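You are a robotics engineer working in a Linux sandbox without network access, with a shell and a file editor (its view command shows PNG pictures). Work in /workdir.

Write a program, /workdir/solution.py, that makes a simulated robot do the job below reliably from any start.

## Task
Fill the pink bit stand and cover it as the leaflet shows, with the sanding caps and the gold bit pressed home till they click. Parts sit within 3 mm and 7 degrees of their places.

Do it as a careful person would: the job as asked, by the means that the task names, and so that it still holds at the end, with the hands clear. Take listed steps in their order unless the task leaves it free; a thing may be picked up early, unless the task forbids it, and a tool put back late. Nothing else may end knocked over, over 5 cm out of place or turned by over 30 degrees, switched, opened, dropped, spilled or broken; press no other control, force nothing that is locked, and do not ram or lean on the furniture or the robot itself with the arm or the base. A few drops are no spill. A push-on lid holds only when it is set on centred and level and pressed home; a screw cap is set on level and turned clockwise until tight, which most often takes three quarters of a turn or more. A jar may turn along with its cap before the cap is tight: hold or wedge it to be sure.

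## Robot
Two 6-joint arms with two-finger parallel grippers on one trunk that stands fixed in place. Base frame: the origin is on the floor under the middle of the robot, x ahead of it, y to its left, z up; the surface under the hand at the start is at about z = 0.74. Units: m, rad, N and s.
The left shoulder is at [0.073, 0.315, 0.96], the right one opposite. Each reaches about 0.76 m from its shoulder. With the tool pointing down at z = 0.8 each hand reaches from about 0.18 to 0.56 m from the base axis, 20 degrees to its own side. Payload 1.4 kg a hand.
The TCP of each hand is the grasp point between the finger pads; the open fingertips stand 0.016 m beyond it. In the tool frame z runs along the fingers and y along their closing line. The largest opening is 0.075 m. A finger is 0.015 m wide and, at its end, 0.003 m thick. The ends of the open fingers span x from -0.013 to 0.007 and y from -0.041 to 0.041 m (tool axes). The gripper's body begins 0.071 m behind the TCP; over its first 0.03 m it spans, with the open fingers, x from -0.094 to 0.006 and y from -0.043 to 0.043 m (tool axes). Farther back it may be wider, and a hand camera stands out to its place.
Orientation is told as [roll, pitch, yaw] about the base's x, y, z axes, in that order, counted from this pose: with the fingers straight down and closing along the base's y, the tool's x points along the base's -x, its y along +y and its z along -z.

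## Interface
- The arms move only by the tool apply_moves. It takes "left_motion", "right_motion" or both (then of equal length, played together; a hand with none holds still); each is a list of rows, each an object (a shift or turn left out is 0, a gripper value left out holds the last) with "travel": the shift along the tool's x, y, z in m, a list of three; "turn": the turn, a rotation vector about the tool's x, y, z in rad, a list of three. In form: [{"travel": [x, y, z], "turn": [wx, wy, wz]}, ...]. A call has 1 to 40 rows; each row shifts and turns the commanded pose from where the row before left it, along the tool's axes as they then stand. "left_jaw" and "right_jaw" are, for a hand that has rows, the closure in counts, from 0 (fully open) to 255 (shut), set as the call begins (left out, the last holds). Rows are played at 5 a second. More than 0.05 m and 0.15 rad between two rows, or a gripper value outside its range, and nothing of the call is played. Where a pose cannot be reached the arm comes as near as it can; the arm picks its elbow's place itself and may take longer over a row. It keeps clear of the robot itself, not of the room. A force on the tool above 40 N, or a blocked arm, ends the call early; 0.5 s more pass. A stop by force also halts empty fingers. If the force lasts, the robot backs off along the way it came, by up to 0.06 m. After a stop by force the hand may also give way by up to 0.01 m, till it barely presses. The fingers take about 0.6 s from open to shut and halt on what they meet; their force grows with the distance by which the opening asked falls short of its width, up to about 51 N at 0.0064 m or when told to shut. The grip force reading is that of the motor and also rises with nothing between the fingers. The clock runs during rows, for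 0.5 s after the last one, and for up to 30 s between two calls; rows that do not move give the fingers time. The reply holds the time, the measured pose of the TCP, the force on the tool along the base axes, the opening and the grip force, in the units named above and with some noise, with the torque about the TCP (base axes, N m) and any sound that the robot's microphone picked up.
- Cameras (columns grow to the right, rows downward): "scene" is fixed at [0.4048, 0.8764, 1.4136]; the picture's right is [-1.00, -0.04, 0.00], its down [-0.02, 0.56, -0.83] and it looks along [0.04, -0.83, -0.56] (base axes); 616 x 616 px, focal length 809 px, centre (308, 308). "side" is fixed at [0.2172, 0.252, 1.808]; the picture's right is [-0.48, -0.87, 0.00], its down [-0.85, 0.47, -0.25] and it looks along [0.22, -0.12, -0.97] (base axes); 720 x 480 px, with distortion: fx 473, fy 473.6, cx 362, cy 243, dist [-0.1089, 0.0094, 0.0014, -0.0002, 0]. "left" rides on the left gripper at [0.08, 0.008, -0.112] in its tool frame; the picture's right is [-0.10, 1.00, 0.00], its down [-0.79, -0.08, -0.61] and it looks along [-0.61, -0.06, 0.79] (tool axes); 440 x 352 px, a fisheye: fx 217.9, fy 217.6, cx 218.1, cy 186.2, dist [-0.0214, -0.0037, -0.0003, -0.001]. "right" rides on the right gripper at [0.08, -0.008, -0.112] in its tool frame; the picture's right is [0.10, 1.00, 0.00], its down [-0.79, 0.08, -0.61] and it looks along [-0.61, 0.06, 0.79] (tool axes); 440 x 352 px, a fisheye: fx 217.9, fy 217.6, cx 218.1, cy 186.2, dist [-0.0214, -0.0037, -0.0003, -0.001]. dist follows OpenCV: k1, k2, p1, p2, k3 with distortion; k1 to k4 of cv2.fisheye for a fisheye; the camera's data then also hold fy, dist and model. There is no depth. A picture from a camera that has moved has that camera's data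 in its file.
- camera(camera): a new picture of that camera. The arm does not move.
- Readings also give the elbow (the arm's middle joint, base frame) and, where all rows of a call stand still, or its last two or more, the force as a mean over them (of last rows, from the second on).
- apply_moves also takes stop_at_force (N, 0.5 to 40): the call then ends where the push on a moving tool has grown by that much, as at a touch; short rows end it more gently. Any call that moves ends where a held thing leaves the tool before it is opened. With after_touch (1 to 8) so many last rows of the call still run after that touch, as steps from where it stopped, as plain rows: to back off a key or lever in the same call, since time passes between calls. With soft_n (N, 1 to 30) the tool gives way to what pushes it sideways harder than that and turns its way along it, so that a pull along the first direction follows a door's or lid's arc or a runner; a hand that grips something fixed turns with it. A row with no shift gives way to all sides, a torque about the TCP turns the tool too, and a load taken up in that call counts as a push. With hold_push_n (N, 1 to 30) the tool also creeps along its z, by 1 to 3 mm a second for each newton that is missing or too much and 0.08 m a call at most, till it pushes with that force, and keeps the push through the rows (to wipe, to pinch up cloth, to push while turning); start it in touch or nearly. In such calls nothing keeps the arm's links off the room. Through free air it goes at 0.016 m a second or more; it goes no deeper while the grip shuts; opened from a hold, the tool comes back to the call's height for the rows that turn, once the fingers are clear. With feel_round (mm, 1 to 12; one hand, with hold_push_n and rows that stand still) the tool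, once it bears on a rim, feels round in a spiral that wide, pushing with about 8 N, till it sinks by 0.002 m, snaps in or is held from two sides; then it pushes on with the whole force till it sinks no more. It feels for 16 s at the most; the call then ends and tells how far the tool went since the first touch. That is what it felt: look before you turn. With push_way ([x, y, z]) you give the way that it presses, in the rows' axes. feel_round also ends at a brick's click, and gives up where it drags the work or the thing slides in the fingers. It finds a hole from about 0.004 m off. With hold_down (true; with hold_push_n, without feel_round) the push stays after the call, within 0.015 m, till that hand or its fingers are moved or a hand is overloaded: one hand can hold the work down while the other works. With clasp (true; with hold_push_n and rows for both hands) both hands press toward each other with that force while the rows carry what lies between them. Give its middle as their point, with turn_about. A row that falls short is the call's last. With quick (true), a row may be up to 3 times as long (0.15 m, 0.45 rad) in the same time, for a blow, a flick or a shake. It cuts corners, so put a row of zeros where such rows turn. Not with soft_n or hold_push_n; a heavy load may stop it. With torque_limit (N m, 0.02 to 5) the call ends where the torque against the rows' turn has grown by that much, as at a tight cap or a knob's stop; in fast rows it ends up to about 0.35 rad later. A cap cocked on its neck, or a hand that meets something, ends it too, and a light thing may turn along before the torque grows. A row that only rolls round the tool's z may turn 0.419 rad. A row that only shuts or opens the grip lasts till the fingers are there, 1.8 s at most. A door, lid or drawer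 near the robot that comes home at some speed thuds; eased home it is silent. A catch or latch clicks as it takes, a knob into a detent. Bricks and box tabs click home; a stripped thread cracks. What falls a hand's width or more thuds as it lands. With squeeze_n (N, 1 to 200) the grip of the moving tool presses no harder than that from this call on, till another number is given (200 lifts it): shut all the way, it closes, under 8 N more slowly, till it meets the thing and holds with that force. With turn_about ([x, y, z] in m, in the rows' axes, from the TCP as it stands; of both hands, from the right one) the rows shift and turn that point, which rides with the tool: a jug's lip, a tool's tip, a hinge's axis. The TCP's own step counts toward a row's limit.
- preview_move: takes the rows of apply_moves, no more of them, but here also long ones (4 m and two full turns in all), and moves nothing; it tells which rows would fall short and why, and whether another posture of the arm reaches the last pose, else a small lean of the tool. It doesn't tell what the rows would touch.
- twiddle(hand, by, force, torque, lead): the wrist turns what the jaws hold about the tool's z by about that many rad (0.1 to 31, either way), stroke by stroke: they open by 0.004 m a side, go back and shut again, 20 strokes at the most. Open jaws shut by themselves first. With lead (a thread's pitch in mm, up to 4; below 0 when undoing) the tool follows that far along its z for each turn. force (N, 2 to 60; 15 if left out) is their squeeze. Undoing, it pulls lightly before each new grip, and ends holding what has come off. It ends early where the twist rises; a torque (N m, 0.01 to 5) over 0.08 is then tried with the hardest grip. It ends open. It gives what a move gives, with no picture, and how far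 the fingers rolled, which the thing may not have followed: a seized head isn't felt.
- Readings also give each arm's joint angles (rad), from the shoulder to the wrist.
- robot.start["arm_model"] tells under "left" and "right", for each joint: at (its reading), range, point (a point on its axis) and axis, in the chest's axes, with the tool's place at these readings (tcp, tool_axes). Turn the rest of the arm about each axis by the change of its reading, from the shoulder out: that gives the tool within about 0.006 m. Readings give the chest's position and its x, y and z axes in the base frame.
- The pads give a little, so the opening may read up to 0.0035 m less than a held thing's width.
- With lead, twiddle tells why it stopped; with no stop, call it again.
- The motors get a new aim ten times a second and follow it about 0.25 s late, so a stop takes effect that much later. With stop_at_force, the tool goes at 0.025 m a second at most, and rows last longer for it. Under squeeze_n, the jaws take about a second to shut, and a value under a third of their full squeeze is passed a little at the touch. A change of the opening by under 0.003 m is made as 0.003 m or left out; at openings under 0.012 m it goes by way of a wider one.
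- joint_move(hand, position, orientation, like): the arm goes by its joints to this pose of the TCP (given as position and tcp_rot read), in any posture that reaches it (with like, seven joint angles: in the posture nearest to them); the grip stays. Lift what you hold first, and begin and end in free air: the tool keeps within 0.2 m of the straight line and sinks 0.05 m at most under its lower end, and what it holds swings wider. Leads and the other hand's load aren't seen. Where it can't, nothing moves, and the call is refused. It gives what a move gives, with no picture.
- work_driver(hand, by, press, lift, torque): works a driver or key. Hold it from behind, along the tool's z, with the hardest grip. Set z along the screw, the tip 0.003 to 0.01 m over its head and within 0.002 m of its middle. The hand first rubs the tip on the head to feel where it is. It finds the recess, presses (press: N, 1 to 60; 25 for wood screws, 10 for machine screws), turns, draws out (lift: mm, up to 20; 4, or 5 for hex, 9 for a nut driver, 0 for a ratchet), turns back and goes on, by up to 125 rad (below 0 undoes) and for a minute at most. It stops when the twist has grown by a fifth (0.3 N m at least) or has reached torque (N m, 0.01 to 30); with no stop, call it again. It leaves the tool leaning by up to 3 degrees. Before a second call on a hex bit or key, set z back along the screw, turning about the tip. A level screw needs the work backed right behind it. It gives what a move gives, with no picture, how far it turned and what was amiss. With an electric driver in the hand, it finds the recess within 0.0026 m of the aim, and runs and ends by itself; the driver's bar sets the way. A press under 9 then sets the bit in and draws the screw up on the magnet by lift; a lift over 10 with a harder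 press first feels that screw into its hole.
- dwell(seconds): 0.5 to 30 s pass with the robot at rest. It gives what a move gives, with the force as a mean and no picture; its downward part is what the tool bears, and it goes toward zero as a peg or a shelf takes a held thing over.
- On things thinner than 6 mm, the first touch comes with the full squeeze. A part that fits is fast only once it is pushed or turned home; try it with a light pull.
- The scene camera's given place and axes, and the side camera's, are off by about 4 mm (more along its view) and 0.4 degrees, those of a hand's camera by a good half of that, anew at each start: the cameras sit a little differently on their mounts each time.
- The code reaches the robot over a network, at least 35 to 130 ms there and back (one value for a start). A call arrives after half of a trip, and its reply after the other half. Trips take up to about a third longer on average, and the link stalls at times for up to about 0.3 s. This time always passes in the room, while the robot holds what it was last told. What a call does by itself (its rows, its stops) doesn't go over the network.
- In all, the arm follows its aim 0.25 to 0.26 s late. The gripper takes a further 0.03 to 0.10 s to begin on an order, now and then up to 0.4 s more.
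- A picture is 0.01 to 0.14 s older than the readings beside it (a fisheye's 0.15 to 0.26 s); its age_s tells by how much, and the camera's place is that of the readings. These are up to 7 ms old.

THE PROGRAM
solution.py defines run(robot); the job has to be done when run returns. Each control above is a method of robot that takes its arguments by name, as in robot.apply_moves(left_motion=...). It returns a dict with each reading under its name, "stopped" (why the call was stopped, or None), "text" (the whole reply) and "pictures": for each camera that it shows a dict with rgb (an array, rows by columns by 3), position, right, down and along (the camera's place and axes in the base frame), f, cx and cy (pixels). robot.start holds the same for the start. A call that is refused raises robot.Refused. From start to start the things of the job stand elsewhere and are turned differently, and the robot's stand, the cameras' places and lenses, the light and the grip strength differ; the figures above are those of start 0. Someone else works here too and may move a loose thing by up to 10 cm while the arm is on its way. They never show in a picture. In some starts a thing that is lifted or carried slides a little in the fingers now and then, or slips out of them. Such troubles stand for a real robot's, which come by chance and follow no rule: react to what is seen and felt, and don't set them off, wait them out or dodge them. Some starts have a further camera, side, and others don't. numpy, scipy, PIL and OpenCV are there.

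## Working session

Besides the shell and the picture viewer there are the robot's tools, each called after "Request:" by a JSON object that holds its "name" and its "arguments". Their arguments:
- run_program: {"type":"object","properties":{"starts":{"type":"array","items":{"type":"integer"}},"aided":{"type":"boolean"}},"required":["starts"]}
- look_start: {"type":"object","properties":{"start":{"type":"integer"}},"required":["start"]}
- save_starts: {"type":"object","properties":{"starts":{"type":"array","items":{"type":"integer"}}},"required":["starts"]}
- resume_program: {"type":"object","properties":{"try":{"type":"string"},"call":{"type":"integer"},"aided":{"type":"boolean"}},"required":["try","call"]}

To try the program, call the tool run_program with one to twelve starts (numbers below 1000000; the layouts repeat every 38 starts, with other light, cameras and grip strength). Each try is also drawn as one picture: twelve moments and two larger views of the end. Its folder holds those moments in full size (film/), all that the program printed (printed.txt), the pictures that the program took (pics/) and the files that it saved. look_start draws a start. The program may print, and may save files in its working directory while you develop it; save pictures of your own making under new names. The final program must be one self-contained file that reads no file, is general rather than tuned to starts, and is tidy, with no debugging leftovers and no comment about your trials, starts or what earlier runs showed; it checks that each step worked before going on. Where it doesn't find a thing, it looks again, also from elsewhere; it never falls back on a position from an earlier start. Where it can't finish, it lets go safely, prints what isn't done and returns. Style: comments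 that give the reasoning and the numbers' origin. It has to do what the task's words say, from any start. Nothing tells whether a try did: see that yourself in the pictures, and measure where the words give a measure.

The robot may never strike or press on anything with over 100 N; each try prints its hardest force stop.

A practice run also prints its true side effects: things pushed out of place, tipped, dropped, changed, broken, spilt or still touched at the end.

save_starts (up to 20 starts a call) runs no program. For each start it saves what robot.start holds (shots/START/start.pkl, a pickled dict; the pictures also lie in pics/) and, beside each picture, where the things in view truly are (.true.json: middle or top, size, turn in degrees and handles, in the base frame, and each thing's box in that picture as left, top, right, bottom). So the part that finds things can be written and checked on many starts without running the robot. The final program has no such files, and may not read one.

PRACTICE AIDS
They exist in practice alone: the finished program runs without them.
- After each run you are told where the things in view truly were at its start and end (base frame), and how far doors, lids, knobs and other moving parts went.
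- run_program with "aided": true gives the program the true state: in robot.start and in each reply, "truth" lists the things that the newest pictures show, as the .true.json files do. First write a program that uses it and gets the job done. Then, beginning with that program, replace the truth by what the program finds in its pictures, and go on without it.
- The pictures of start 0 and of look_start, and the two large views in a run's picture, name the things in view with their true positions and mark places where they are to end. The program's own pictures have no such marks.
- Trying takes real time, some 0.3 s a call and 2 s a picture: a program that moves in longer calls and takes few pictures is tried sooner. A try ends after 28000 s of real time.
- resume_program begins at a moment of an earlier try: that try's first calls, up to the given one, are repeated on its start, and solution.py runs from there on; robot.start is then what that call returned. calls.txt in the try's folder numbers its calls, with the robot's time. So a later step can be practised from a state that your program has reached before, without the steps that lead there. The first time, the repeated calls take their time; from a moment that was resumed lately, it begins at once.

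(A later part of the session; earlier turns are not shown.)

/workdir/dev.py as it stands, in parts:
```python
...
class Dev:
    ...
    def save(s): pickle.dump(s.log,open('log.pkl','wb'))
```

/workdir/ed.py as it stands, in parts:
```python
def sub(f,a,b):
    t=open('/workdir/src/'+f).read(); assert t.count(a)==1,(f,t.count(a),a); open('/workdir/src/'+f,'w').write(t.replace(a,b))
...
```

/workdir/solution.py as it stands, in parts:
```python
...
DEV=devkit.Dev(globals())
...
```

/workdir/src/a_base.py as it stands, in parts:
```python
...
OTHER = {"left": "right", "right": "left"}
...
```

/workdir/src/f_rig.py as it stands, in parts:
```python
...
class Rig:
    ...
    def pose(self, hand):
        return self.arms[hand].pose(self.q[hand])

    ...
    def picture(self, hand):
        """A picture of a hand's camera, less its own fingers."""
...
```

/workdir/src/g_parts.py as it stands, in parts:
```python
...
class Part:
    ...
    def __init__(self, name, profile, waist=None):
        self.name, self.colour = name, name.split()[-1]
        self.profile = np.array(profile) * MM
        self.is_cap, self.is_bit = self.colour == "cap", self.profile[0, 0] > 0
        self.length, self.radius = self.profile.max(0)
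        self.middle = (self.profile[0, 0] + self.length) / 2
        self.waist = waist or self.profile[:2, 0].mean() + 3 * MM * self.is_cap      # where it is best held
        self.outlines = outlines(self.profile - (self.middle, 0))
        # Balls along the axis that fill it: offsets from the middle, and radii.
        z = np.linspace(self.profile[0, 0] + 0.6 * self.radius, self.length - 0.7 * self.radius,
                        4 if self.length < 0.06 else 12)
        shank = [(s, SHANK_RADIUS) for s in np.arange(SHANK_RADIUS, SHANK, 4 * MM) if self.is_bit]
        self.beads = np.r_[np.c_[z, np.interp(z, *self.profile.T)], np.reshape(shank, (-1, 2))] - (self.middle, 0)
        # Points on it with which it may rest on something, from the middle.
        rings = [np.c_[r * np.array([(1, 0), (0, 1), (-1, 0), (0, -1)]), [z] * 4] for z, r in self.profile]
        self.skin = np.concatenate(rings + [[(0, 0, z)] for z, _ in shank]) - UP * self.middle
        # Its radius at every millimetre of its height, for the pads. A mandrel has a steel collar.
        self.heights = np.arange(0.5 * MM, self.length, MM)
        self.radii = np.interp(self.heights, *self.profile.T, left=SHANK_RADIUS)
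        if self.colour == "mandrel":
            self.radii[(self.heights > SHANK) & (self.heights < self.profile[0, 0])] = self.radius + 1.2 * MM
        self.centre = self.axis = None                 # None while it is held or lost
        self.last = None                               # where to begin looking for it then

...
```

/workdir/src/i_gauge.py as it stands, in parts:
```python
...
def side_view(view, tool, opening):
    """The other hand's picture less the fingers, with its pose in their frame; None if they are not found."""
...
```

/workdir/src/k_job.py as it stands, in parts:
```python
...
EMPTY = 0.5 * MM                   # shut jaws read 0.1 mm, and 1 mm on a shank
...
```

```bash
cd /workdir; sed -n 1,270p src/k_job.py
```

```text
from j_scene import *


# ---------------------------------------------------------------- the job

SIZES = ("small", "medium", "large")
STEPS = [("orange", "blue", "green"), ("yellow", "pink", "white"), tuple(size + " mandrel" for size in SIZES),
         tuple(size + " cap" for size in SIZES), ("purple", "red"), ("cover",), ("handpiece",), ("gold",)]
ATTEMPTS = 9                       # for each thing; laying it out to take it anew uses one up
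PINCH = np.array([0, 0, 0.012])    # the point of the tool that has to be exact in a grasp
EMPTY = 0.5 * MM                   # shut jaws read 0.1 mm, and 1 mm on a shank
COVER_SEAT = UP * STAND_BOXES[0].high[2]
CUP_FLOOR = np.array([*CUP[:2], STAND_BOXES[0].high[2]])


class Socket:
    """A place in the stand's frame for a part's foot. The foot meets it at the mouth, is surely in from
    one depth on, is let go at another and comes to rest at a third. play scales the search for it."""

    def __init__(self, mouth, sure, let_go, rest, play=MM):
        self.mouth, self.sure, self.let_go, self.play = mouth, sure, let_go, play
        self.seat = frame(None, mouth - UP * rest)


class Job:
    def __init__(self, robot):
        self.rig = Rig(robot)
        self.scene = Scene(self.rig)
        self.tracker, self.parts = self.rig.tracker, self.scene.parts
        self.done = set()
        self.tried = {name: [] for step in STEPS for name in step}      # grasps, so that the next differs
        self.bias = dict.fromkeys(HANDS, np.array([-0.5 * MM, 0]))       # where holes have turned out to be
        self.collet = None                 # the handpiece's top, in the stand's frame
        self.part = self.grip = None       # what is held, and how
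        self.cover_seat = None             # the one of its two like places that the held cover is to take

    def stand(self):
        return self.tracker.body("stand")

    def socket(self, part):
        """The holes have a cone from 1 mm over the block's top to 1 mm under it. A cap comes to rest on
        its mandrel's collar, and the mandrel tapers for its top 4 mm."""
        if part.name in HOLES:
            return Socket(HOLES[part.name] + UP * MM, 6.5 * MM, 11 * MM, HOLE_DEPTH + MM)
        if part.is_cap:
            mandrel = self.parts[part.name.replace("cap", "mandrel")]
            shaft = mandrel.length - mandrel.profile[0, 0]
            top = HOLES[mandrel.name] + UP * (mandrel.length - HOLE_DEPTH)
            return Socket(top, 6 * MM, min(shaft - 2.5 * MM, 12 * MM), shaft, 1.3 * MM)
        if part.name == "handpiece":
            depth = CUP[2] - CUP_FLOOR[2]
            return Socket(CUP, 8 * MM, depth - MM, depth, 1.6 * MM)
        return Socket(self.collet, 7 * MM, 11 * MM, 16 * MM)

    def goal(self, part):
        """The part's frame when it is let go, and the loose things to keep clear of then."""
        socket = self.socket(part)
        below = self.parts.get(part.name.replace("cap", "mandrel"))
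        return self.stand() @ frame(None, socket.mouth - UP * socket.let_go), self.scene.loose(part, below)

    def onward(self, part):
        goal, loose = self.goal(part)
        return {hand: goal_risks(self.rig.arms[hand], part, goal, self.scene.fixed(), loose) for hand in HANDS}

    # ------------------------------------------------------------ taking and laying down

    def plan(self, part, onward=None, ignored=()):
        fixed, loose = self.scene.fixed(), self.scene.loose(*ignored)
        hands = [hand for hand in HANDS if norm(part.centre - SHOULDER[hand]) < 0.8]
        return min([Plan()] + [best_grasp(self.rig.arms[hand], hand, part, onward and onward[hand], fixed, loose,
                                          self.tried[part.name]) for hand in hands], key=lambda plan: plan.risk)

    def choose(self, part):
        """The least risky next move: take the part to its goal, lay it out, or lay out one that is in
        its way. Returns the part to take, the grasp, and whether it is for the goal."""
        direct = self.plan(part, self.onward(part))
        options = [(direct.risk, part, direct, True)]
        if direct.risk > 0.17 and part.name != "handpiece":
            aside = self.plan(part)
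            options.append((aside.risk + 0.1, part, aside, False))
        for other in self.parts.values():
            if (min(o[0] for o in options) > 0.3 and other is not part and other.centre is not None
                    and other.name not in self.scene.seats and norm(other.centre - part.centre) < 0.05):
                first = self.plan(other)
                options.append((first.risk + self.plan(part, None, [other]).risk + 0.1, other, first, False))
        DEV.log("options", [(round(o[0], 2), o[1].name, o[3]) for o in options])  #DEV
        risk, *choice = min(options, key=lambda option: option[0])
        if risk > 1:
            raise Setback("no way to take the " + part.name)
        return choice

    def hold(self, part, grip):
        self.part, self.grip = part, grip
        self.scene.loads[grip.hand] = part.balls(grip.held)

    def drop(self):
        """The hand no longer has its load; it will be looked for from under the fingers on."""
        hand = self.grip.hand
        if self.part and self.part.centre is None:
            self.part.lose(np.r_[self.rig.pose(hand)[:2, 3], TABLE + 0.01])
        self.scene.loads[hand], self.part, self.grip = NO_LOAD, None, None

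    def descend(self, hand, origin, goal):
        """Come down on a place from over it; the last stretch is short, so that it is straight."""
        for height, tries in ((0.012, 3), (0, 2)):
            self.rig.bring(hand, origin, goal + UP * height)
            self.rig.settle(hand, origin, goal + UP * height, tries=tries)

    def take(self, part, plan):
        rig, scene, hand, height = self.rig, self.scene, plan.hand, way_down(part)[-1]
        DEV.plan("take", part, plan)  #DEV
        self.tried[part.name].append(plan.pose)
        scene.stow(OTHER[hand])
        rig.travel(hand, shifted(plan.pose, UP * height), scene.room(), jaw=plan.opening)
        shift = scene.recheck(part, hand)
        self.descend(hand, PINCH, carry(plan.pose, PINCH) + shift)
        DEV.log("miss", (carry(plan.pose, PINCH) + shift - carry(rig.pose(hand), PINCH)) / MM, "push", rig.push(hand))  #DEV
        DEV.snap(hand, "down", scene)  #DEV
        rig.play(hand, [], hold=6, jaw=0, squeeze_n=25 if part.is_cap else 200)
        self.tracker.loosen("tray", TOUCHED)
        width = rig.opening(hand)
        DEV.log("width", width / MM, "planned", round(plan.width / MM, 1))  #DEV
        if not EMPTY < width < plan.width + 5 * MM:
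            scene.ghosts += [part.centre] * (width <= EMPTY)
            rig.jaws(hand, plan.opening)
            raise Setback("the fingers did not close on the " + part.name)
        way = part.axis if part.is_bit and part.axis[2] > 0.8 else UP         # out of its hole
        part.lose(part.centre)
        self.hold(part, plan)
        rig.move(hand, way * 0.5 * height, 0.01)
        rig.rise(hand, 0.6 * height)
        self.still_held()

    def still_held(self):
        if self.rig.opening(self.grip.hand) < EMPTY:
            raise Setback("it slipped out of the fingers")

    def lay_out(self):
        """Put the held part on the bare end of the table, pointing the way that suits its goal."""
        rig, scene, part, grip = self.rig, self.scene, self.part, self.grip
        later = {hand: risks[SLANTS.searchsorted(54 * DEG)] for hand, risks in self.onward(part).items()}
        plan, lying = best_lay(rig.arms, grip, part, later, scene.fixed(), scene.loose())
        DEV.plan("lay", part, plan)  #DEV
        if lying is None:
            raise Setback("nowhere to lay the " + part.name)
        scene.stow(OTHER[grip.hand])
        rig.travel(grip.hand, shifted(plan.pose, UP * 0.035), scene.room(), scene.loads[grip.hand])
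        scene.look(grip.hand)
        self.descend(grip.hand, PINCH, carry(plan.pose, PINCH))
        rig.jaws(grip.hand, max(plan.opening, rig.opening(grip.hand) + LET_GO))
        part.put(lying)
        self.tried[part.name].clear()
        self.drop()
        rig.rise(grip.hand, 0.045)

    def measure(self):
        """Show the held part to the other hand. It may turn out to be another size than it was taken for."""
        rig, scene, grip, hand = self.rig, self.scene, self.grip, self.grip.hand
        showing, looking = gauge_poses(rig.arms, hand)
        scene.stow(OTHER[hand])
        rig.travel(hand, showing, scene.room(), scene.loads[hand])
        width = rig.opening(hand) + MM
        kin = [p for p in self.parts.values() if p.colour == self.part.colour and p.name not in self.scene.seats]
        kin = [p for p in kin if np.abs(2 * p.radii - width).min() < 1.5 * MM] or [self.part]
        for aside in (0, 0.012, -0.012):
            rig.travel(OTHER[hand], shifted(looking, EX * aside), scene.room(), jaw=0.004)
            view = side_view(rig.picture(OTHER[hand]), rig.pose(hand), width)
            fits = [(*gauge(view, part, grip.held), part) for part in kin if view]
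            share, held, part = max(fits, key=lambda f: f[0] + 0.05 * (f[2] is self.part), default=(0, None, None))
            DEV.gauge(view, fits, grip, width)  #DEV
            if share > 0.5:
                break
        scene.stow(OTHER[hand])
        if share <= 0.5:
            raise Setback("how the " + self.part.name + " is held is not to be seen")
        if part is not self.part:
            self.part.centre, self.part.axis = part.centre, part.axis
            part.lose(None)
        grip.held, grip.width = held, width
        self.hold(part, grip)

    # ------------------------------------------------------------ putting in

    def sink(self, hand, origin, level, depths):
        """Lower a point of the tool to depths under a level, stage by stage, until it is stopped: it then
        lags behind the command, by about a millimetre for 2.5 N. Returns the depth reached and the lag."""
        rig = self.rig
        free, asked = rig.push(hand), level - carry(rig.pose(hand), origin)[2]
        for depth in depths:
            rig.move(hand, -UP * (depth - asked), 0.004)
            asked, reached = depth, level - carry(rig.pose(hand), origin)[2]
            if asked - reached > (1.3 * MM if rig.push(hand) > free + 4.5 else 4 * MM):
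                break
        return reached, asked - reached

    def watch_goal(self):
        """A picture of the holding hand; returns whether it tells where the goal is. The handpiece
        leans anew whenever it is touched, so its collet is sighted itself."""
        view = self.scene.look(self.grip.hand, self.scene.marks)
        if self.part.name != "gold":
            return bool(view.marks)
        contrast, found = find_collet([view], carry(self.stand(), self.collet), 6 * MM)
        DEV.log("collet sighted", round(contrast, 2), (found - carry(self.stand(), self.collet)) / MM)  #DEV
        if contrast > 0.2:
            self.collet = carry(inverse(self.stand()), found)
        return contrast > 0.2

    def thread(self, pokes=12):
        """Feel for a hole with the held part's foot. Each poke that is stopped speaks against the ground
        it touched, and the next goes where the hole is then likeliest."""
        rig, hand, foot = self.rig, self.grip.hand, self.grip.held[:3, 3]
        ahead = unit((rig.pose(hand)[:3, 2] - rig.pose(hand)[:3, 0]) * (1, 1, 0))
        axes = np.array([ahead, cross(UP, ahead)])
        steps = np.arange(-5, 5.1, 0.25)
        spots = grid(steps, steps, 0)[..., :2]
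        chance = np.exp(-np.sum((spots / (1.1, 0.9)) ** 2, -1) / 2) + 0.04 * np.exp(-np.sum(spots ** 2, -1) / 12)
        spots = self.bias[hand] + spots * self.socket(self.part).play
        for poke in range(pokes):
            if poke % 3 == 0 or self.part.name == "gold":
                self.watch_goal()
            socket = self.socket(self.part)
            mouth = carry(self.stand(), socket.mouth)
            spot = spots.reshape(-1, 2)[ndimage.gaussian_filter(chance, 2).argmax()]
            rig.bring(hand, foot, mouth + spot @ axes + UP * 3.5 * MM)
            rig.settle(hand, foot, mouth + spot @ axes + UP * 2.5 * MM, 0.5 * socket.play, 3)
            start = axes @ (carry(rig.pose(hand), foot) - mouth)
            depth, lag = self.sink(hand, foot, mouth[2], np.r_[3 * MM, np.linspace(5.5 * MM, socket.let_go, 3)])
            self.tracker.loosen("stand", TOUCHED / 2)
            end = axes @ (carry(rig.pose(hand), foot) - mouth)
            DEV.log("poke", spot / MM, start / MM, end / MM, "depth", round(depth / MM, 1), "lag", round(lag / MM, 1), "push", rig.push(hand), DEV.truth(self.part, self, carry(rig.pose(hand), foot)))  #DEV
            self.still_held()
            if depth > socket.sure:
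                self.bias[hand] = self.bias[hand] + 0.3 * (end - self.bias[hand]) * (MM / socket.play) ** 2
                return
            for touched in (start, end):
                chance *= 1 - 0.7 * np.exp(-np.sum(((spots - touched) / (0.65 * socket.play)) ** 2, -1) / 2)
            rig.move(hand, UP * (depth + lag + 7 * MM))
        raise Setback("the " + self.part.name + " did not go in")

    def press(self, hand, origin, most):
        """Push straight down until something clicks or the force is reached; then ease off. The soft arm
        would slide outward under the load, so each step also takes back the drift."""
        rig = self.rig
        clicks, before, spot = rig.clicks, rig.aim[hand], carry(rig.pose(hand), origin)
        for _ in range(30):
            drift = (carry(rig.pose(hand), origin) - spot) * (1, 1, 0)
            if rig.clicks > clicks or rig.push(hand) > most or norm(drift) > 6 * MM:
                break
            rig.move(hand, -0.9 * drift - UP * 2.2 * MM)
            DEV.log("  press", (carry(rig.pose(hand), origin) - spot) / MM, rig.push(hand), rig.clicks - clicks)  #DEV
        return rig.clicks > clicks, before

    def thumb(self, hand, top, most):
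        """Press on a point with the shut fingertips, as upright as the arm can hold them there."""
        rig, scene = self.rig, self.scene
        azimuth, tilt = (a.ravel() for a in np.meshgrid(bearing(hand, top) + np.arange(-90, 91, 15) * DEG, SLANTS))
        poses = placed(tool_axes(azimuth, tilt), top, THUMB)
        under = Room([], [scene.balls()[norm((scene.balls()[:, :3] - top)[:, :2]) > 6 * MM]])
        risks = pose_risks(rig.arms[hand], poses, 0, scene.fixed(), under, (0, 0.02)) + 0.15 * tilt ** 2
        rig.travel(hand, shifted(poses[risks.argmin()], UP * 0.02), scene.room(), jaw=0)
        before = self.stand()
        scene.look(hand, scene.marks)
        top = carry(self.stand() @ inverse(before), top)
        rig.bring(hand, THUMB, top + UP * 4 * MM)
        rig.settle(hand, THUMB, top + UP * 2.5 * MM)
        clicked, eased = self.press(hand, THUMB, most)
        rig.follow(hand, rig.straight(hand, rig.pose(hand), shifted(rig.pose(hand), eased[:3, 3] - rig.aim[hand][:3, 3])), 0.01)
        rig.rise(hand, 0.03)
        return clicked
```

```bash
cd /workdir; sed -n 270,520p src/k_job.py; cat devkit.py build.py brief.sh
```

```text
    def over_goal(self):
        """Carry the held part to just over its goal. The stand is looked at first from where nothing in
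        it can be hit, as it may have been moved."""
        rig, scene, part, grip, hand = self.rig, self.scene, self.part, self.grip, self.grip.hand
        for _ in range(3):
            stand, (goal, loose) = self.stand(), self.goal(part)
            poses, risks = goal_plan(rig.arms[hand], goal, grip.held, grip.width, scene.fixed(), loose, way_down(part))
            DEV.log("goal risk", risks.min().round(2), "slant", round(slant_of(grip.held) / DEG))  #DEV
            if risks.min() > 0.4:
                raise Setback("the " + part.name + " cannot be put in as it is held")
            over = shifted(poses[risks.argmin()], UP * (self.socket(part).let_go + 0.04))
            rig.travel(hand, over, scene.room(), scene.loads[hand])
            self.still_held()
            if not self.watch_goal():
                scene.find_landmark("stand", OTHER[hand])
                scene.stow(OTHER[hand])
            if alike(stand, self.stand()):
                return rig.bring(hand, grip.held[:3, 3], carry(self.stand(), self.socket(part).mouth) + UP * 0.012)
        raise Setback("the stand does not stay put")

    def put_in(self):
        rig, part, grip, hand = self.rig, self.part, self.grip, self.grip.hand
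        clicks = rig.clicks
        self.over_goal()
        self.thread()
        if part.name == "gold" and rig.clicks == clicks:
            self.press(hand, grip.held[:3, 3], 30)
        rig.jaws(hand, grip.width + LET_GO)
        part.put(self.stand() @ self.socket(part).seat)
        self.drop()
        rig.rise(hand, way_down(part)[-1])
        return rig.clicks > clicks

    def confirm(self, part, hand, clicked):
        """See that a part sits in its place, and press it home if it has to click or is stuck high."""
        scene, seat = self.scene, self.socket(part).seat
        if part.name == "handpiece":
            scene.seats[part.name] = seat
            return self.find_top()
        clicks = part.is_cap or part.name == "gold"
        for most in (22, 34, 34, 0):
            error = scene.seat_error(part, seat, scene.scan(part.centre, 2, CLOSE, scene.marks, hand, 45 * DEG))
            if error is None:
                raise Setback("the " + part.name + " is not in its place")
            if clicked or not clicks and error[2] < 2.5 * MM:
                scene.seats[part.name] = seat
                return
            if most:
                top = carry(self.stand() @ seat, UP * part.length) + error * (0.5, 0.5, 1)
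                clicked = self.thumb(hand, top, most if clicks else 8)
        raise Setback("the " + part.name + " does not go home")

    def find_top(self):
        """The handpiece has some play in its cup, so its collet has to be looked for."""
        top = carry(self.stand(), CUP_FLOOR + UP * self.parts["handpiece"].length)
        self.collet = carry(inverse(self.stand()), self.scene.locate_collet(top, 6 * MM))

    def install(self, part):
        """One attempt to get a part into its place."""
        steel = part.name == "handpiece"           # it mirrors the room, so its outline cannot be measured
        if steel:
            part.centre = self.scene.locate_collet(part.point(part.length), 6 * MM) - UP * (part.length - part.middle)
        else:
            self.scene.locate(part)
        part, plan, for_goal = self.choose(part)
        self.take(part, plan)
        if not for_goal:
            return self.lay_out()
        for left in range(3 if steel else 1, -1, -1):
            if not steel:
                self.measure()
            part = self.part
            try:
                clicked = self.put_in()
                break
            except Setback as setback:             # it may have moved in the fingers
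                if not left or not self.grip:
                    raise
                DEV.log("again:", setback)  #DEV
                self.still_held()
                self.rig.rise(plan.hand, way_down(part)[-1])
        self.confirm(part, plan.hand, clicked)
        self.done.add(part.name)

    # ------------------------------------------------------------ the cover

    def take_cover(self):
        """Take it by the knob, in a way that also suits one of its two like turns on the stand."""
        rig, scene = self.rig, self.scene
        scene.find_landmark("cover")
        scene.scan(carry(self.tracker.body("cover"), UP * 0.04), 2, (0.2, 0.23), list(LANDMARKS))
        cover, lifts = self.tracker.body("cover"), (0, 0.01, 0.03, 0.12)
        DEV.cover("found", self)  #DEV
        azimuth, tilt, height = (a.ravel() for a in np.meshgrid(SPINS, SLANTS, np.arange(66, 73, 1.5) * MM))
        held = inverse_all(placed(tool_axes(azimuth, tilt), height[:, None] * UP, (0.001, 0, 0.01)))
        own = Room([COVER_BOX]).clearance(inverse_all(held), 0.04)
        keep = (own > 1.5 * MM) & (own < 3.2 * MM)
        held, poses, fixed = held[keep], cover @ inverse_all(held[keep]), scene.fixed("cover")
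        options = []
        for hand in HANDS:
            first = pose_risks(rig.arms[hand], poses, 0.04, fixed, scene.loose(), lifts) + 0.1 * tilt[keep] ** 2
            for turn in (0, np.pi):
                seat = frame(rot(UP * turn), COVER_SEAT)
                goals = self.stand() @ seat @ inverse_all(held)
                risks = first + pose_risks(rig.arms[hand], goals, 0.03, fixed, scene.loose(), (0, 0.08))
                risks += 0.02 * norm(rig.arms[hand].angles(goals, 1) - rig.arms[hand].angles(poses, 1))
                i = risks.argmin()
                options.append((Plan(risks[i], hand, poses[i], 0.04, held[i], 0.018), seat))
        plan, seat = min(options, key=lambda option: option[0].risk)
        DEV.log("cover plan", plan.hand, round(plan.risk, 2), plan.pose[:3, 2].round(2).tolist(), "y in cover", plan.held[1, :3].round(2).tolist())  #DEV
        if plan.risk > 1:
            raise Setback("no way to take the cover")
        scene.stow(OTHER[plan.hand])
        rig.travel(plan.hand, shifted(plan.pose, UP * 0.04), scene.room(), jaw=plan.opening)
        if "cover" not in scene.look(plan.hand, list(LANDMARKS)).marks or gap(cover, self.tracker.body("cover"))[0] > 0.01:
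            raise Setback("the cover is no longer where it was")
        DEV.cover("hover", self)  #DEV
        self.descend(plan.hand, PINCH, carry(self.tracker.body("cover") @ inverse(plan.held), PINCH))
        rig.play(plan.hand, [], hold=6, jaw=0, squeeze_n=200)
        DEV.log("width", rig.opening(plan.hand) / MM)  #DEV
        if abs(rig.opening(plan.hand) - 0.017) > 3 * MM:
            rig.jaws(plan.hand, plan.opening)
            raise Setback("the fingers did not close on the cover's knob")
        self.grip = plan
        rims = np.concatenate([box_balls(Box(COVER_BOX.low, (*COVER_BOX.high[:2], z)), 0.012) for z in (0, 0.059)])
        scene.loads[plan.hand] = np.c_[carry(plan.held, rims[:, :3]), rims[:, 3]]
        self.cover_seat = seat
        rig.move(plan.hand, UP * 0.02, 0.008)

    def watch_cover(self, both):
        """Measure how the cover is held and where it is, in the same pictures as the stand."""
        grip, hand = self.grip, self.grip.hand
        self.still_held()
        self.tracker.place("cover", self.rig.pose(hand) @ grip.held, IN_HAND)
        views = [self.scene.look(hand, ("stand", "cover"))]
        if both:
            middle = carry(self.tracker.body("cover"), UP * 0.02)
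            views += self.scene.scan(middle, 1, (0.2, 0.23, 0.26), ("stand", "cover"), OTHER[hand], 45 * DEG)
        DEV.cover("watch " + str([v.marks for v in views]), self)  #DEV
        grip.held = inverse(self.rig.pose(hand)) @ self.tracker.body("cover")

    def cover_error(self, seat):
        """How far the cover's lower corners are from their places, at the most: (sideways, up)."""
        corners = COVER_BOX.corners()[::2]
        off = carry(self.tracker.body("cover"), corners) - carry(self.stand() @ seat, corners)
        return norm(off[:, :2]).max(), off[:, 2].max()

    def put_cover(self):
        rig, scene = self.rig, self.scene
        if not self.grip:
            self.take_cover()
        grip, hand, seat, drop = self.grip, self.grip.hand, self.cover_seat, STAND_TOP - COVER_SEAT[2]

        def over(height, aside=0):
            return self.stand() @ frame(None, (0, aside, height)) @ seat @ inverse(grip.held)

        rig.rise(hand, max(TABLE + 0.19 - rig.pose(hand)[2, 3], 0.01))
        self.watch_cover(False)
        rig.travel(hand, over(0.08), scene.room("cover"), scene.loads[hand])
        self.watch_cover(False)
        rig.align(hand, over(0.06), grip.held[:3, 3])
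        self.watch_cover(False)
        # Pictures tell least well how it is rolled about its length, so further tries go to the sides.
        for aside in np.array([0, 0, 1.3, -1.3, 2.4, -2.4]) * MM:
            rig.align(hand, over(drop + 5 * MM, aside), grip.held[:3, 3])
            self.watch_cover(True)
            rig.align(hand, over(drop + 2.5 * MM, aside), grip.held[:3, 3])
            depth, lag = self.sink(hand, grip.held[:3, 3], TABLE + STAND_TOP, np.array([3, 6, 9, 13]) * MM)
            self.watch_cover(True)
            DEV.log("cover depth", depth / MM, lag / MM, np.array(self.cover_error(seat)) / MM)  #DEV
            if self.cover_error(seat)[1] < 8 * MM:         # it is round the block, and can only fall home
                break
            rig.move(hand, UP * (depth + lag + 6 * MM))
        rig.jaws(hand, grip.opening)
        self.drop()
        rig.rise(hand, 0.04)
        self.tracker.place("cover", self.tracker.body("cover"), IN_HAND)
        views = scene.scan(carry(self.stand(), UP * 0.03), 3, (0.2, 0.23), ("stand", "cover"), hand)
        DEV.cover("end " + str([v.marks for v in views]) + str(np.array(self.cover_error(seat)) / MM), self)  #DEV
        if max(self.cover_error(seat)) > 3.5 * MM or not any("cover" in view.marks for view in views):
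            raise Setback("the cover does not sit")
        scene.marks += ("cover",)
        self.done.add("cover")

    # ------------------------------------------------------------ the whole

    def get_clear(self):
        """After a setback: raise the hands, and lay down a part that is still held."""
        rig = self.rig
        if self.grip and rig.opening(self.grip.hand) < EMPTY:
            self.drop()
        for hand in HANDS:
            if rig.pose(hand)[2, 3] < TABLE + 0.1:
                rig.rise(hand, 0.04)
        if self.part:
            self.lay_out()

    def let_go(self):
        """The last resort: lower what is held until it rests on something, and open."""
        if self.grip:
            hand, level = self.grip.hand, self.rig.pose(self.grip.hand)[2, 3]
            attempt(self.sink, hand, np.zeros(3), level, np.arange(0.004, level - TABLE - TIP, 0.004))
            self.rig.jaws(hand, self.rig.opening(hand) + 2 * LET_GO)
            self.drop()
            self.rig.rise(hand, 0.06)

    def ready(self, name):
        """A cap needs its mandrel, and the gold bit the handpiece."""
        needs = "handpiece" if name == "gold" else name.replace("cap", "mandrel")
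        return name not in self.done and (needs == name or needs in self.done)

    def hardship(self, name):
        """Upright parts go first, and those not yet found last: taking one away may bare another."""
        part = self.parts.get(name)
        return 1 if part is None or part.centre is None else 0.5 * (part.axis[2] < 0.8)

    def work(self):
        if not persist(self.scene.survey):
            return
        for step in STEPS:
            spent = dict.fromkeys(step, 0)
            while todo := [name for name in step if self.ready(name) and spent[name] < ATTEMPTS]:
                name = min(todo, key=lambda name: spent[name] // 2 + self.hardship(name))
                spent[name] += 1
                DEV.log("=====", name, spent[name], "t", self.rig.reply["time_s"])  #DEV
                worked = attempt(self.put_cover) if name == "cover" else attempt(self.install, self.parts[name])
                if not worked and not persist(self.get_clear):
                    persist(self.let_go)
            persist(self.let_go)


def run(robot):
    job = Job(robot)
    DEV.job = job  #DEV
    job.work()
    for hand in HANDS:
        persist(job.scene.stow, hand)
    missing = [name for step in STEPS for name in step if name not in job.done]
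    print("Not done: " + ", ".join(missing) if missing else "All is in its place.")
"""dev only: logging object DEV, given the solution's globals"""
import os,pickle,time,copy,traceback,numpy as np,cv2
np.set_printoptions(precision=1,suppress=True,linewidth=200)
def key(n): return n.replace(' polisher','').replace(' brush bit','').replace(' felt bit','').replace('sanding ','').replace('drill ','').replace('clear dust ','').replace('bit ','')
class Spy:
    def __init__(s,robot,D): s.r=robot; s.D=D; s.Refused=robot.Refused; s.start=robot.start; s.n=0; s.note(robot.start)
    def note(s,r):
        for t in r.get('truth',[]): s.D.T[key(t['name'])]=t; s.D.Tn[key(t['name'])]=s.n
        odd=[l for l in r.get('text','').splitlines() if l.startswith(('heard','stopped'))]
        if 'out of reach' in r.get('text',''): s.D.log('   <<<',[l[:400] for l in r['text'].splitlines() if 'reach' in l])
        if odd or r.get('stopped'): s.D.log('   <<',s.n,odd,r.get('stopped'))
        return r
    def camera(s,camera): s.n+=1; return s.note(s.r.camera(camera=camera))
    def apply_moves(s,**k): s.n+=1; return s.note(s.r.apply_moves(**k))
    def dwell(s,**k): s.n+=1; return s.note(s.r.dwell(**k))
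class Dev:
    def __init__(s,G):
        s.G=G; s.f=open('log.txt','a'); s.T={}; s.Tn={}; s.k=0; s.X=None; s.job=None; os.makedirs('views',exist_ok=True)
        s.start=int(os.getcwd().split('start')[-1]) if 'start' in os.getcwd() else -1
    def wrap(s,robot): s.spy=Spy(robot,s); s.T0=dict(s.T); return s.spy
    def log(s,*a):
        a=[round(float(x),2) if isinstance(x,(float,np.floating)) else x for x in a]
        print(*a,file=s.f,flush=True)
    def save(s,v,tag,**extra):
        rig=s.job.rig; d=dict(v.__dict__); d.pop('rgb'); d['shared']={}; d['raw']=cv2.imencode('.png',v.raw)[1]; d['free']=cv2.imencode('.png',v.free)[1]
        d.update(gain=rig.gain[v.camera].copy(),poses={h:rig.pose(h) for h in rig.q},openings={h:rig.opening(h) for h in rig.q},bodies={n:rig.tracker.body(n) for n in rig.tracker.anchor},
                 tag=tag,truth=dict(s.T),X=s.world(),call=s.spy.n,parts={n:(p.centre,p.axis) for n,p in s.job.parts.items()},**extra)
        s.k+=1; pickle.dump(d,open(f'views/{s.k:03d}.pkl','wb')); s.log(f'  [v{s.k} {tag} {v.camera[0]} {"".join(m[0] for m in v.marks)} call {s.spy.n}]')
    def view(s,v,scene): s.save(v,'look')
    def snap(s,hand,tag,scene): s.save(s.job.rig.picture(hand),tag)
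    def world(s):
        G=s.G; T=s.job.tracker
        if 'stand' in s.T and 'stand' in T.anchor and (s.X is None or s.k<16):
            st=s.T['stand']; S=T.body('stand')
            c=[G['flat_frame'](*st['centre'][:2],st['yaw']*G['DEG']+k*np.pi)@G['frame'](None,(-0.0243,0,0)) for k in (0,1)]
            St=min(c,key=lambda M:G['gap'](M,S)[1]); s.X=G['flat_frame'](S[0,3],S[1,3],np.arctan2(S[1,0],S[0,0]))@G['inverse'](St)
        return s.X
    def true(s,name):
        if name not in s.T or s.world() is None: return None
        t=s.T[name]; y=np.radians(t['yaw']+90); tl=np.radians(t['tilt'])
        return s.G['carry'](s.X,t['centre']),s.X[:3,:3]@np.array([np.cos(y)*np.sin(tl),np.sin(y)*np.sin(tl),np.cos(tl)]),t
    def fit(s,part,fit,scene):
        t=s.true(part.name); e=''
        if t: e=f'err {(part.point(part.length/2)-t[0])*1000} tilt {t[2]["tilt"]}'
        s.log('  fit',part.name,f'm{fit.merit:.2f}',(part.centre*1000).round().astype(int).tolist(),part.axis.round(2).tolist(),e)
    def plan(s,tag,part,p):
        if p.pose is None: return s.log(tag,part.name,'none')
        s.log(tag,part.name,p.hand,f'risk {p.risk:.2f} slant {s.G["slant_of"](p.held)*57.3:.0f} w {p.width*1000:.1f} open {p.opening*1000:.0f} z',p.pose[:3,2].round(2).tolist(),'foot',p.held[:3,3]*1000,'h',s.G['height_of_hand'](p.pose[None],p.opening)*1000)
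    def gauge(s,view,fits,grip,width):
        if view is None: return s.log('  gauge: no fingers')
        s.save(view,'gauge',expected=grip.held,width=width,fits=[(a,M,p.name) for a,M,p in fits])
        for a,M,p in fits: s.log('  gauge',p.name,round(a,2),'foot shift',(M[:3,3]-grip.held[:3,3])*1000,'swing',round((s.G['slant_of'](M)-s.G['slant_of'](grip.held))*57.3))
    def truth(s,part,job,foot): return ''
    def cover(s,tag,job):
        t=s.true('cover'); C=job.tracker.body('cover'); e=''
        if t: e=f'err {(s.G["carry"](C,(0,0,0.0375))-t[0])*1000} yaw {(np.degrees(np.arctan2(C[1,0],C[0,0])-np.arctan2(s.X[1,0],s.X[0,0]))-t[2]["yaw"]+90)%180-90:.1f} tilt {np.degrees(s.G["angle"](C[:3,2],(0,0,1))):.1f}/{t[2]["tilt"]}'
        s.log('  cover',tag,(C[:3,3]*1000).round(1).tolist(),e)
import sys,glob,re
mode=sys.argv[1]; text=''
for f in sorted(glob.glob('/workdir/src/[a-z]_*.py')):
    t=open(f).read(); t=re.sub(r'^from [a-z]_\w+ import \*\n','',t,flags=re.M); text+=t
text=re.sub(r'\n{4,}','\n\n\n',text)
if mode=='final':
    text=''.join(l for l in text.splitlines(True) if '#DEV' not in l); assert 'DEV' not in text
else:
    text+='''

import sys; sys.path.insert(0,'/workdir')
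import devkit,traceback,time
DEV=devkit.Dev(globals())
_run=run
def run(robot):
    t0=time.process_time()
    try: _run(DEV.wrap(robot))
    except SystemExit: pass
    except Exception: DEV.log(traceback.format_exc()); print(traceback.format_exc()[-200:])
    print('t',round(DEV.job.rig.reply['time_s']),'cpu',round(time.process_time()-t0),'calls',DEV.spy.n,'views',DEV.k)
'''+''.join(a+'\n' for a in sys.argv[2:])
open('/workdir/solution.py','w').write(text); compile(text,'s','exec'); print(len(text.splitlines()),'lines')
#!/bin/bash
# brief.sh RUN : one line per attempt
awk '/^=====/{if(l)print l; l=$0; sub(/===== /,"",l); next} /^take/{l=l" | take "$2" "($3~/left|right/?substr($3,1,1)" r"$5" s"$7:substr($4,1,1)" r"$6" s"$8)} /^lay/{l=l" lay"} /^poke/{l=l" p"} /^again/{l=l" AGAIN"} /^seat/{l=l" seat"} /snap|click/{l=l" CLICK"} /left the tool/{if($0~/<</)l=l" SLIP"} /^!!!!!/{s=$0; sub(/!!!!! SETBACK (the )?/,"",s); l=l" !"substr(s,1,44)} END{print l}' /workdir/runs/$1/log.txt
```

```bash
cd /workdir; cat ed.py; python - <<'E'
from ed import *
sub('g_parts','self.colour == "cap", self.profile[0, 0] > 0','self.colour == "cap", bool(self.profile[0, 0])')
sub('k_job','scene.ghosts += [part.centre] * (width <= EMPTY)','if width <= EMPTY:\n                scene.ghosts.append(part.centre)')
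E
grep -n "is_bit\|ghosts" src/*.py | head -20; ./brief.sh 030_start8; grep -n "gauge" runs/030_start8/log.txt | head -20; for s in 1 7 9 11 15; do echo $s; grep -n "gauge" runs/030_start$s/log.txt | head -3; done
```

```text
def sub(f,a,b):
    t=open('/workdir/src/'+f).read(); assert t.count(a)==1,(f,t.count(a),a); open('/workdir/src/'+f,'w').write(t.replace(a,b))
def between(f,a,b,new):
    t=open('/workdir/src/'+f).read(); i=t.index(a); j=t.index(b,i) if b else len(t); open('/workdir/src/'+f,'w').write(t[:i]+new+t[j:])
src/g_parts.py:69:        self.is_cap, self.is_bit = self.colour == "cap", self.profile[0, 0] > 0
src/g_parts.py:77:        shank = [(s, SHANK_RADIUS) for s in np.arange(SHANK_RADIUS, SHANK, 4 * MM) if self.is_bit]
src/i_gauge.py:88:    for start, doubt in [(expected, 0)] + [(expected @ flip, 20)] * part.is_bit:
src/j_scene.py:27:def find_parts(views, boxes, parts, low, high, taken, ghosts):
src/j_scene.py:29:    parts fill; ghosts are places where the fingers found nothing."""
src/j_scene.py:44:            fit.merit -= 0.12 * sum(norm(fit.centre - ghost) < 8 * MM for ghost in ghosts)
src/j_scene.py:91:        self.ghosts = []
src/j_scene.py:121:                  for balls in np.split(p.balls(), [4] if p.is_bit else [])]       # head and shank apart
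src/j_scene.py:199:                found = find_parts(views, boxes, group, low, high, self.balls(*group), self.ghosts)
src/k_job.py:124:            scene.ghosts += [part.centre] * (width <= EMPTY)
src/k_job.py:127:        way = part.axis if part.is_bit and part.axis[2] > 0.8 else UP         # out of its hole
orange 1 t 95.4 | take orange l r0.01 s8 !how the orange is held is not to be seen lay
blue 1 t 168.0 | take blue l r0.01 s10 !how the blue is held is not to be seen lay
green 1 t 230.8 | take green l r0.01 s1 !how the green is held is not to be seen lay
orange 2 t 303.3 | take orange l r0.01 s144 lay
blue 2 t 353.0 | take blue l r0.07 s53
44:  gauge: no fingers
45:  gauge: no fingers
46:  gauge: no fingers
62:  gauge: no fingers
63:  gauge: no fingers
64:  gauge: no fingers
80:  gauge: no fingers
81:  gauge: no fingers
82:  gauge: no fingers
112:  gauge: no fingers
130:    fits = [(*gauge(view, part, grip.held), part) for part in kin if view]
132:  File "solution.py", line 1855, in gauge
1
61:    fits = [(*gauge(view, part, grip.held), part) for part in kin if view]
63:  File "solution.py", line 1855, in gauge
7
61:    fits = [(*gauge(view, part, grip.held), part) for part in kin if view]
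63:  File "solution.py", line 1855, in gauge
9
60:    fits = [(*gauge(view, part, grip.held), part) for part in kin if view]
62:  File "solution.py", line 1855, in gauge
11
61:    fits = [(*gauge(view, part, grip.held), part) for part in kin if view]
63:  File "solution.py", line 1855, in gauge
15
63:    fits = [(*gauge(view, part, grip.held), part) for part in kin if view]
65:  File "solution.py", line 1855, in gaugeTraceback (most recent call last):
  File "<stdin>", line 2, in <module>
  File "/workdir/ed.py", line 2, in sub
    t=open('/workdir/src/'+f).read(); assert t.count(a)==1,(f,t.count(a),a); open('/workdir/src/'+f,'w').write(t.replace(a,b))
      ~~~~^^^^^^^^^^^^^^^^^^^
FileNotFoundError: [Errno 2] No such file or directory: '/workdir/src/g_parts'
```

```bash
cd /workdir; cat ga3.py; cat ga4.py; cat gv.py; cat lv.py
```

```text
from lv import *
import os,re,i_gauge
PARTS=make_parts(); V=[]
for run in sorted(os.listdir('runs')):
    if not os.path.exists(f'runs/{run}/log.txt'): continue
    for k in re.findall(r'\[v(\d+) gauge',open(f'runs/{run}/log.txt').read()):
        v=load(run,int(k)); V.append((run,int(k),v,max(v.fits,key=lambda f:f[0])))
def rounding(view,part,held):
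    local=view.seen_from(held); sideways=unit(cross(UP,local.eye))
    along,aside=np.arange(-2,3.6,0.25)*MM,np.linspace(-1,1,41)*(part.radius+0.8*MM)
    red=local.read(local.project(along[:,None,None]*UP+aside[:,None]*sideways))[...,0]
    cover=np.clip((red[0].mean()-red)/(red[0].mean()-red[-4:,12:-12].mean()),0,1)
    width,middle=cover.mean(1),cover[:,14:-14].mean(1)
    return np.sum(middle*width[-3:].mean()/middle[-3:].mean()-width)*0.25*MM/part.radius
if __name__=='__main__':
  for run,k,v,(sh,M,n) in V:
    p=PARTS[n]
    if p.is_cap: print(run,k,n,round(sh,2),'rounding %.3f'%rounding(v,p,M))
  res=[]
  for run,k,v,(sh,M,n) in V:
    p=PARTS[n]
    if not p.is_bit: continue
    r=[]
    for W in [-LIGHT,unit([-1,0,1]),unit([-1,-0.1,0.85])]:
        i_gauge.STEEL=W; v.shared={}; s,H=gauge(v,p,v.expected); r.append((s,*((H-M)[[0,2],3]/MM)))
    res.append(r)
    if min(x[0] for x in r)<0.65 or np.abs(np.array(r)[:,1:]).max()>0.6: print(run,k,n,*['%.2f (%.1f %.1f)'%x for x in r])
  res=np.array(res); np.set_printoptions(precision=2); print(len(res),np.median(res,0))
from ga3 import *
ims=[]
for run,k,v,(sh,M,n) in V:
    if (run[-1],k) in [('0',39),('1',105),('1',147),('1',592),('1',618),('1',630),('8',214),('8',190),('8',191),('0',95)] and run>'019':
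        v.shared={}; s,H=gauge(v,PARTS[n],v.expected); im,f=crop(v,np.array([0.012,0,0.022]),0.03,260)
        dots(im,f(carry(H,part_sides(PARTS[n],v.seen_from(H).eye).point))[::2]); cv2.putText(im,f'{run[-1]} {k} {s:.2f}',(3,250),0,0.45,(0,255,255),1); ims.append(im)
sheet(ims,5)
"""gauge crops: python gv.py RUN:id ..."""
from lv import *
PARTS=make_parts(); ims=[]
for a in sys.argv[1:]:
    run,k=a.split(':'); v=load(run,int(k))
    if v.tag=='gauge':
        im,f=crop(v,np.array([0.008,0,0.018]),0.03,260); sh,M,n=max(v.fits,key=lambda f:f[0]); L=v.seen_from(M)
        dots(im,f(carry(M,part_sides(PARTS[n],L.eye).point))[::2]); a+=' %.2f'%sh
    else:
        im,f=crop(v,carry(v.poses[v.camera],(0.012,0,0.025)),0.03,260)
    cv2.putText(im,a[4:],(3,250),0,0.45,(0,255,255),1); ims.append(im)
sheet(ims,5)
"""load dev views: python lv.py RUN cols ids... [cover]"""
import sys,pickle,glob; sys.path.insert(0,'/workdir/src')
from k_job import *
from sv import show,sheet,crop
np.set_printoptions(precision=1,suppress=True,linewidth=170)
def load(run,k):
    d=pickle.load(open(f'/workdir/runs/{run}/views/{k:03d}.pkl','rb')); v=View.__new__(View); v.__dict__.update(d)
    v.raw=cv2.imdecode(d['raw'],-1); v.free=cv2.imdecode(d['free'],-1); v.rgb=v.raw.astype(np.float32)*v.gain.astype(np.float32); return v
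def dots(im,uv,c=(0,255,0),s=1):
    for p in uv: cv2.circle(im,tuple(int(round(x*s+(s-1)/2)) for x in p),0,c,-1)
if __name__=='__main__':
    ims=[]; ov=[a for a in sys.argv[3:] if a in LANDMARKS]
    for k in [int(a) for a in sys.argv[3:] if a.isdigit()]:
        v=load(sys.argv[1],k); im=show(v,False)
        for n in ov:
            if n in v.bodies and v.tag!='gauge': L=v.seen_from(v.bodies[n]); dots(im,L.project(LANDMARKS[n][0](L.eye).point))
        cv2.putText(im,f'{k} {v.tag} '+''.join(m[0] for m in v.marks),(5,340),0,0.6,(0,255,255),2); ims.append(im)
    sheet(ims,int(sys.argv[2]))
```

```bash
cd /workdir; python - <<'E'
from ed import *
sub('g_parts.py','self.colour == "cap", self.profile[0, 0] > 0','self.colour == "cap", bool(self.profile[0, 0])')
sub('k_job.py','scene.ghosts += [part.centre] * (width <= EMPTY)','if width <= EMPTY:\n                scene.ghosts.append(part.centre)')
sub('k_job.py','''            view = side_view(rig.picture(OTHER[hand]), rig.pose(hand), width)
''','''            picture = rig.picture(OTHER[hand])
            view = side_view(picture, rig.pose(hand), width)
            if not view: DEV.save(picture, "nofingers", width=width, hand=hand)  #DEV
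''')
E
sed -n 1,48p runs/030_start8/log.txt | cut -c1-200; OMP_NUM_THREADS=1 python ga4.py
```

```text
  [v1 look l t call 4]
  [v2 look l t call 6]
  [v3 look l ts call 8]
  [v4 look l ts call 10]
  [v5 look r t call 13]
  [v6 look r ts call 15]
  [v7 look r tsp call 17]
  [v8 look r p call 19]
  [v9 look r c call 21]
  [v10 look r tsc call 23]
  [v11 look l ts call 26]
  [v12 look l ts call 28]
  [v13 look l t call 30]
  [v14 look l ts call 32]
  [v15 look l ts call 34]
  [v16 look l ts call 36]
  fit orange m0.50 [497, 163, 779] [0.0, 0.0, 1.0] err [ 1.4  0.4 -0.5] tilt 0
  fit blue m0.74 [531, 226, 781] [0.0, 0.0, 1.0] err [ 2.   0.2 -0. ] tilt 0
  fit green m0.77 [464, 132, 779] [0.0, 0.0, 1.0] err [ 0.7  1.  -0.5] tilt 0
  fit yellow m0.60 [557, 187, 752] [-0.97, -0.23, 0.01] err [ 1.2 -0.9 -0.6] tilt 90
  fit pink m0.74 [485, 252, 746] [0.96, -0.27, 0.0] err [ 2.7  0.6 -0. ] tilt 90
  fit white m0.79 [467, 228, 779] [0.0, 0.0, 1.0] err [ 1.3  0.8 -0.5] tilt 0
  fit purple m0.77 [456, 202, 767] [0.68, 0.73, 0.04] err [ 0.8  0.6 -1.6] tilt 90
  fit red m0.56 [465, 164, 778] [0.0, 0.0, 1.0] err [ 0.5  0.8 -0. ] tilt 0
  fit small cap m0.35 [552, 104, 747] [0.0, 0.0, 1.0] err [ 1.3 -0.3  2.3] tilt 90
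  fit medium cap m0.46 [382, 146, 746] [-0.83, 0.56, 0.0] err [-0.1  2.1  0.3] tilt 90
  fit large cap m0.59 [434, 209, 754] [-0.98, 0.22, 0.01] 
  fit small mandrel m0.46 [529, 162, 779] [0.0, 0.0, 1.0] err [ 1.2 -0.2 -0. ] tilt 0
  fit medium mandrel m0.65 [429, 257, 745] [0.29, 0.96, -0.03] err [ 2.  -0.8 -1.3] tilt 98
  fit large mandrel m0.49 [575, 237, 746] [-0.03, -1.0, -0.02] err [ 2.6 -0.1 -1.4] tilt 93
  fit gold m0.49 [496, 131, 778] [0.0, 0.0, 1.0] 
===== orange 1 t 95.4
  [v17 look l ts call 38]
  [v18 look l ts call 40]
  [v19 look l t call 42]
  fit orange m0.63 [497, 163, 779] [0.0, 0.0, 1.0] err [ 1.3  0.3 -0.5] tilt 0
options [(np.float64(0.01), 'orange', True)]
take orange left risk 0.01 slant 8 w 12.0 open 28 z [0.14, -0.01, -0.99] foot [ 1.4  0.  40. ] h [28.5]
  [v20 look l ts call 44]
recheck 0.52 1.0 [-0.  -0.4  0. ] ['tray', 'stand']
miss [ 0.1 -0.2 -0.3] push 1.5
  [v21 down l  call 50]
width 11.0 planned 12.0
  gauge: no fingers
  gauge: no fingers
  gauge: no fingers
!!!!! SETBACK how the orange is held is not to be seen
lay orange left risk 0.15 slant 8 w 12.0 open 18 z [0.31, -0.44, -0.84] foot [ 1.4  0.  40. ] h [15.4]
```

```bash
cd /workdir; python build.py dev "
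_m=Job.measure
def m2(self):
    try: _m(self)
    finally: raise SystemExit
Job.measure=m2
"
```

```text
2664 lines
```

Request:
{"name": "run_program", "arguments": {"starts": [8], "aided": true}}

```text
start 8: the program ran to its end; ended at 151 s after 55 calls; force stops 0; side effects: bit orange is still touched; picture: runs/031_start8/film.png
truly, at the start (base frame, m): bit stand middle [0.456, -0.027, 0.765], turned -89.0 degrees; orange polisher middle [0.49, 0.174, 0.767], turned -90.0 degrees; blue polisher middle [0.522, 0.238, 0.769], turned -90.0 degrees; green polisher middle [0.458, 0.142, 0.767], turned -90.0 degrees; yellow polisher middle [0.561, 0.203, 0.752], turned -74.0 degrees; pink polisher middle [0.462, 0.265, 0.746], turned 77.0 degrees; white polisher middle [0.458, 0.238, 0.767], turned -90.0 degrees; small mandrel middle [0.522, 0.174, 0.765], turned -90.0 degrees; medium mandrel middle [0.415, 0.254, 0.747], turned 161.0 degrees; large mandrel middle [0.565, 0.264, 0.748], turned 4.0 degrees; purple brush bit middle [0.439, 0.201, 0.768], turned 138.0 degrees; red felt bit middle [0.458, 0.174, 0.766], turned -90.0 degrees; drill handpiece middle [0.575, -0.235, 0.799], turned -90.0 degrees; clear dust cover middle [0.442, -0.321, 0.783], turned 74.0 degrees; small sanding cap middle [0.546, 0.117, 0.745], turned 119.0 degrees; medium sanding cap middle [0.376, 0.153, 0.746], turned -120.0 degrees
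truly, at the end (base frame, m): bit stand middle [0.456, -0.027, 0.765], turned -89.0 degrees; orange polisher middle [0.301, 0.004, 0.925], turned -86.0 degrees; blue polisher middle [0.522, 0.239, 0.769], turned -90.0 degrees; green polisher middle [0.458, 0.143, 0.767], turned -90.0 degrees; yellow polisher middle [0.561, 0.203, 0.752], turned -74.0 degrees; pink polisher middle [0.463, 0.269, 0.746], turned 78.0 degrees; white polisher middle [0.458, 0.239, 0.767], turned -90.0 degrees; small mandrel middle [0.522, 0.175, 0.765], turned -90.0 degrees; medium mandrel middle [0.415, 0.254, 0.747], turned 162.0 degrees; large mandrel middle [0.565, 0.264, 0.748], turned 4.0 degrees; purple brush bit middle [0.439, 0.201, 0.768], turned 138.0 degrees; red felt bit middle [0.458, 0.175, 0.766], turned -90.0 degrees; drill handpiece middle [0.575, -0.235, 0.799], turned -90.0 degrees; clear dust cover middle [0.442, -0.321, 0.783], turned 74.0 degrees; small sanding cap middle [0.546, 0.117, 0.745], turned 119.0 degrees; medium sanding cap middle [0.376, 0.153, 0.746], turned -120.0 degrees
t 151 cpu 14 calls 55 views 22
```

```bash
cd /workdir; tail -8 runs/031_start8/log.txt | cut -c1-200; ls runs/031_start8/pics | tail -4;  ls runs/030_start8/pics | head -60 | tr '\n' ' '; sed -n 48,135p runs/030_start8/log.txt | grep -n "no fingers" | head -2
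```

```text
take orange left risk 0.01 slant 8 w 12.0 open 31 z [0.13, -0.01, -0.99] foot [ 1.   0.  40.1] h [28.4]
  [v20 look l ts call 44]
recheck 0.49 1.0 [-0. -0.  0.] ['tray', 'stand']
miss [-0.3 -0.4  0.1] push 1.3
  [v21 down l  call 48]
width 11.0 planned 12.0
  [v22 gauge r  call 54]
  gauge orange 0.89 foot shift [-1.   0.   0.8] swing 0
061_left.json
061_left.png
069_right.json
069_right.png
000_left.json 000_left.png 000_right.json 000_right.png 000_scene.json 000_scene.png 000_side.json 000_side.png 005_left.json 005_left.png 008_left.json 008_left.png 010_left.json 010_left.png 013_left.json 013_left.png 017_right.json 017_right.png 020_right.json 020_right.png 023_right.json 023_right.png 026_right.json 026_right.png 028_right.json 028_right.png 031_right.json 031_right.png 035_left.json 035_left.png 038_left.json 038_left.png 040_left.json 040_left.png 043_left.json 043_left.png 045_left.json 045_left.png 048_left.json 048_left.png 051_left.json 051_left.png 053_left.json 053_left.png 056_left.json 056_left.png 059_left.json 059_left.png 065_left.json 065_left.png 073_right.json 073_right.png 075_right.json 075_right.png 078_right.json 078_right.png 082_left.json 082_left.png 094_left.json 094_left.png 15:  gauge: no fingers
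16:  gauge: no fingers
```

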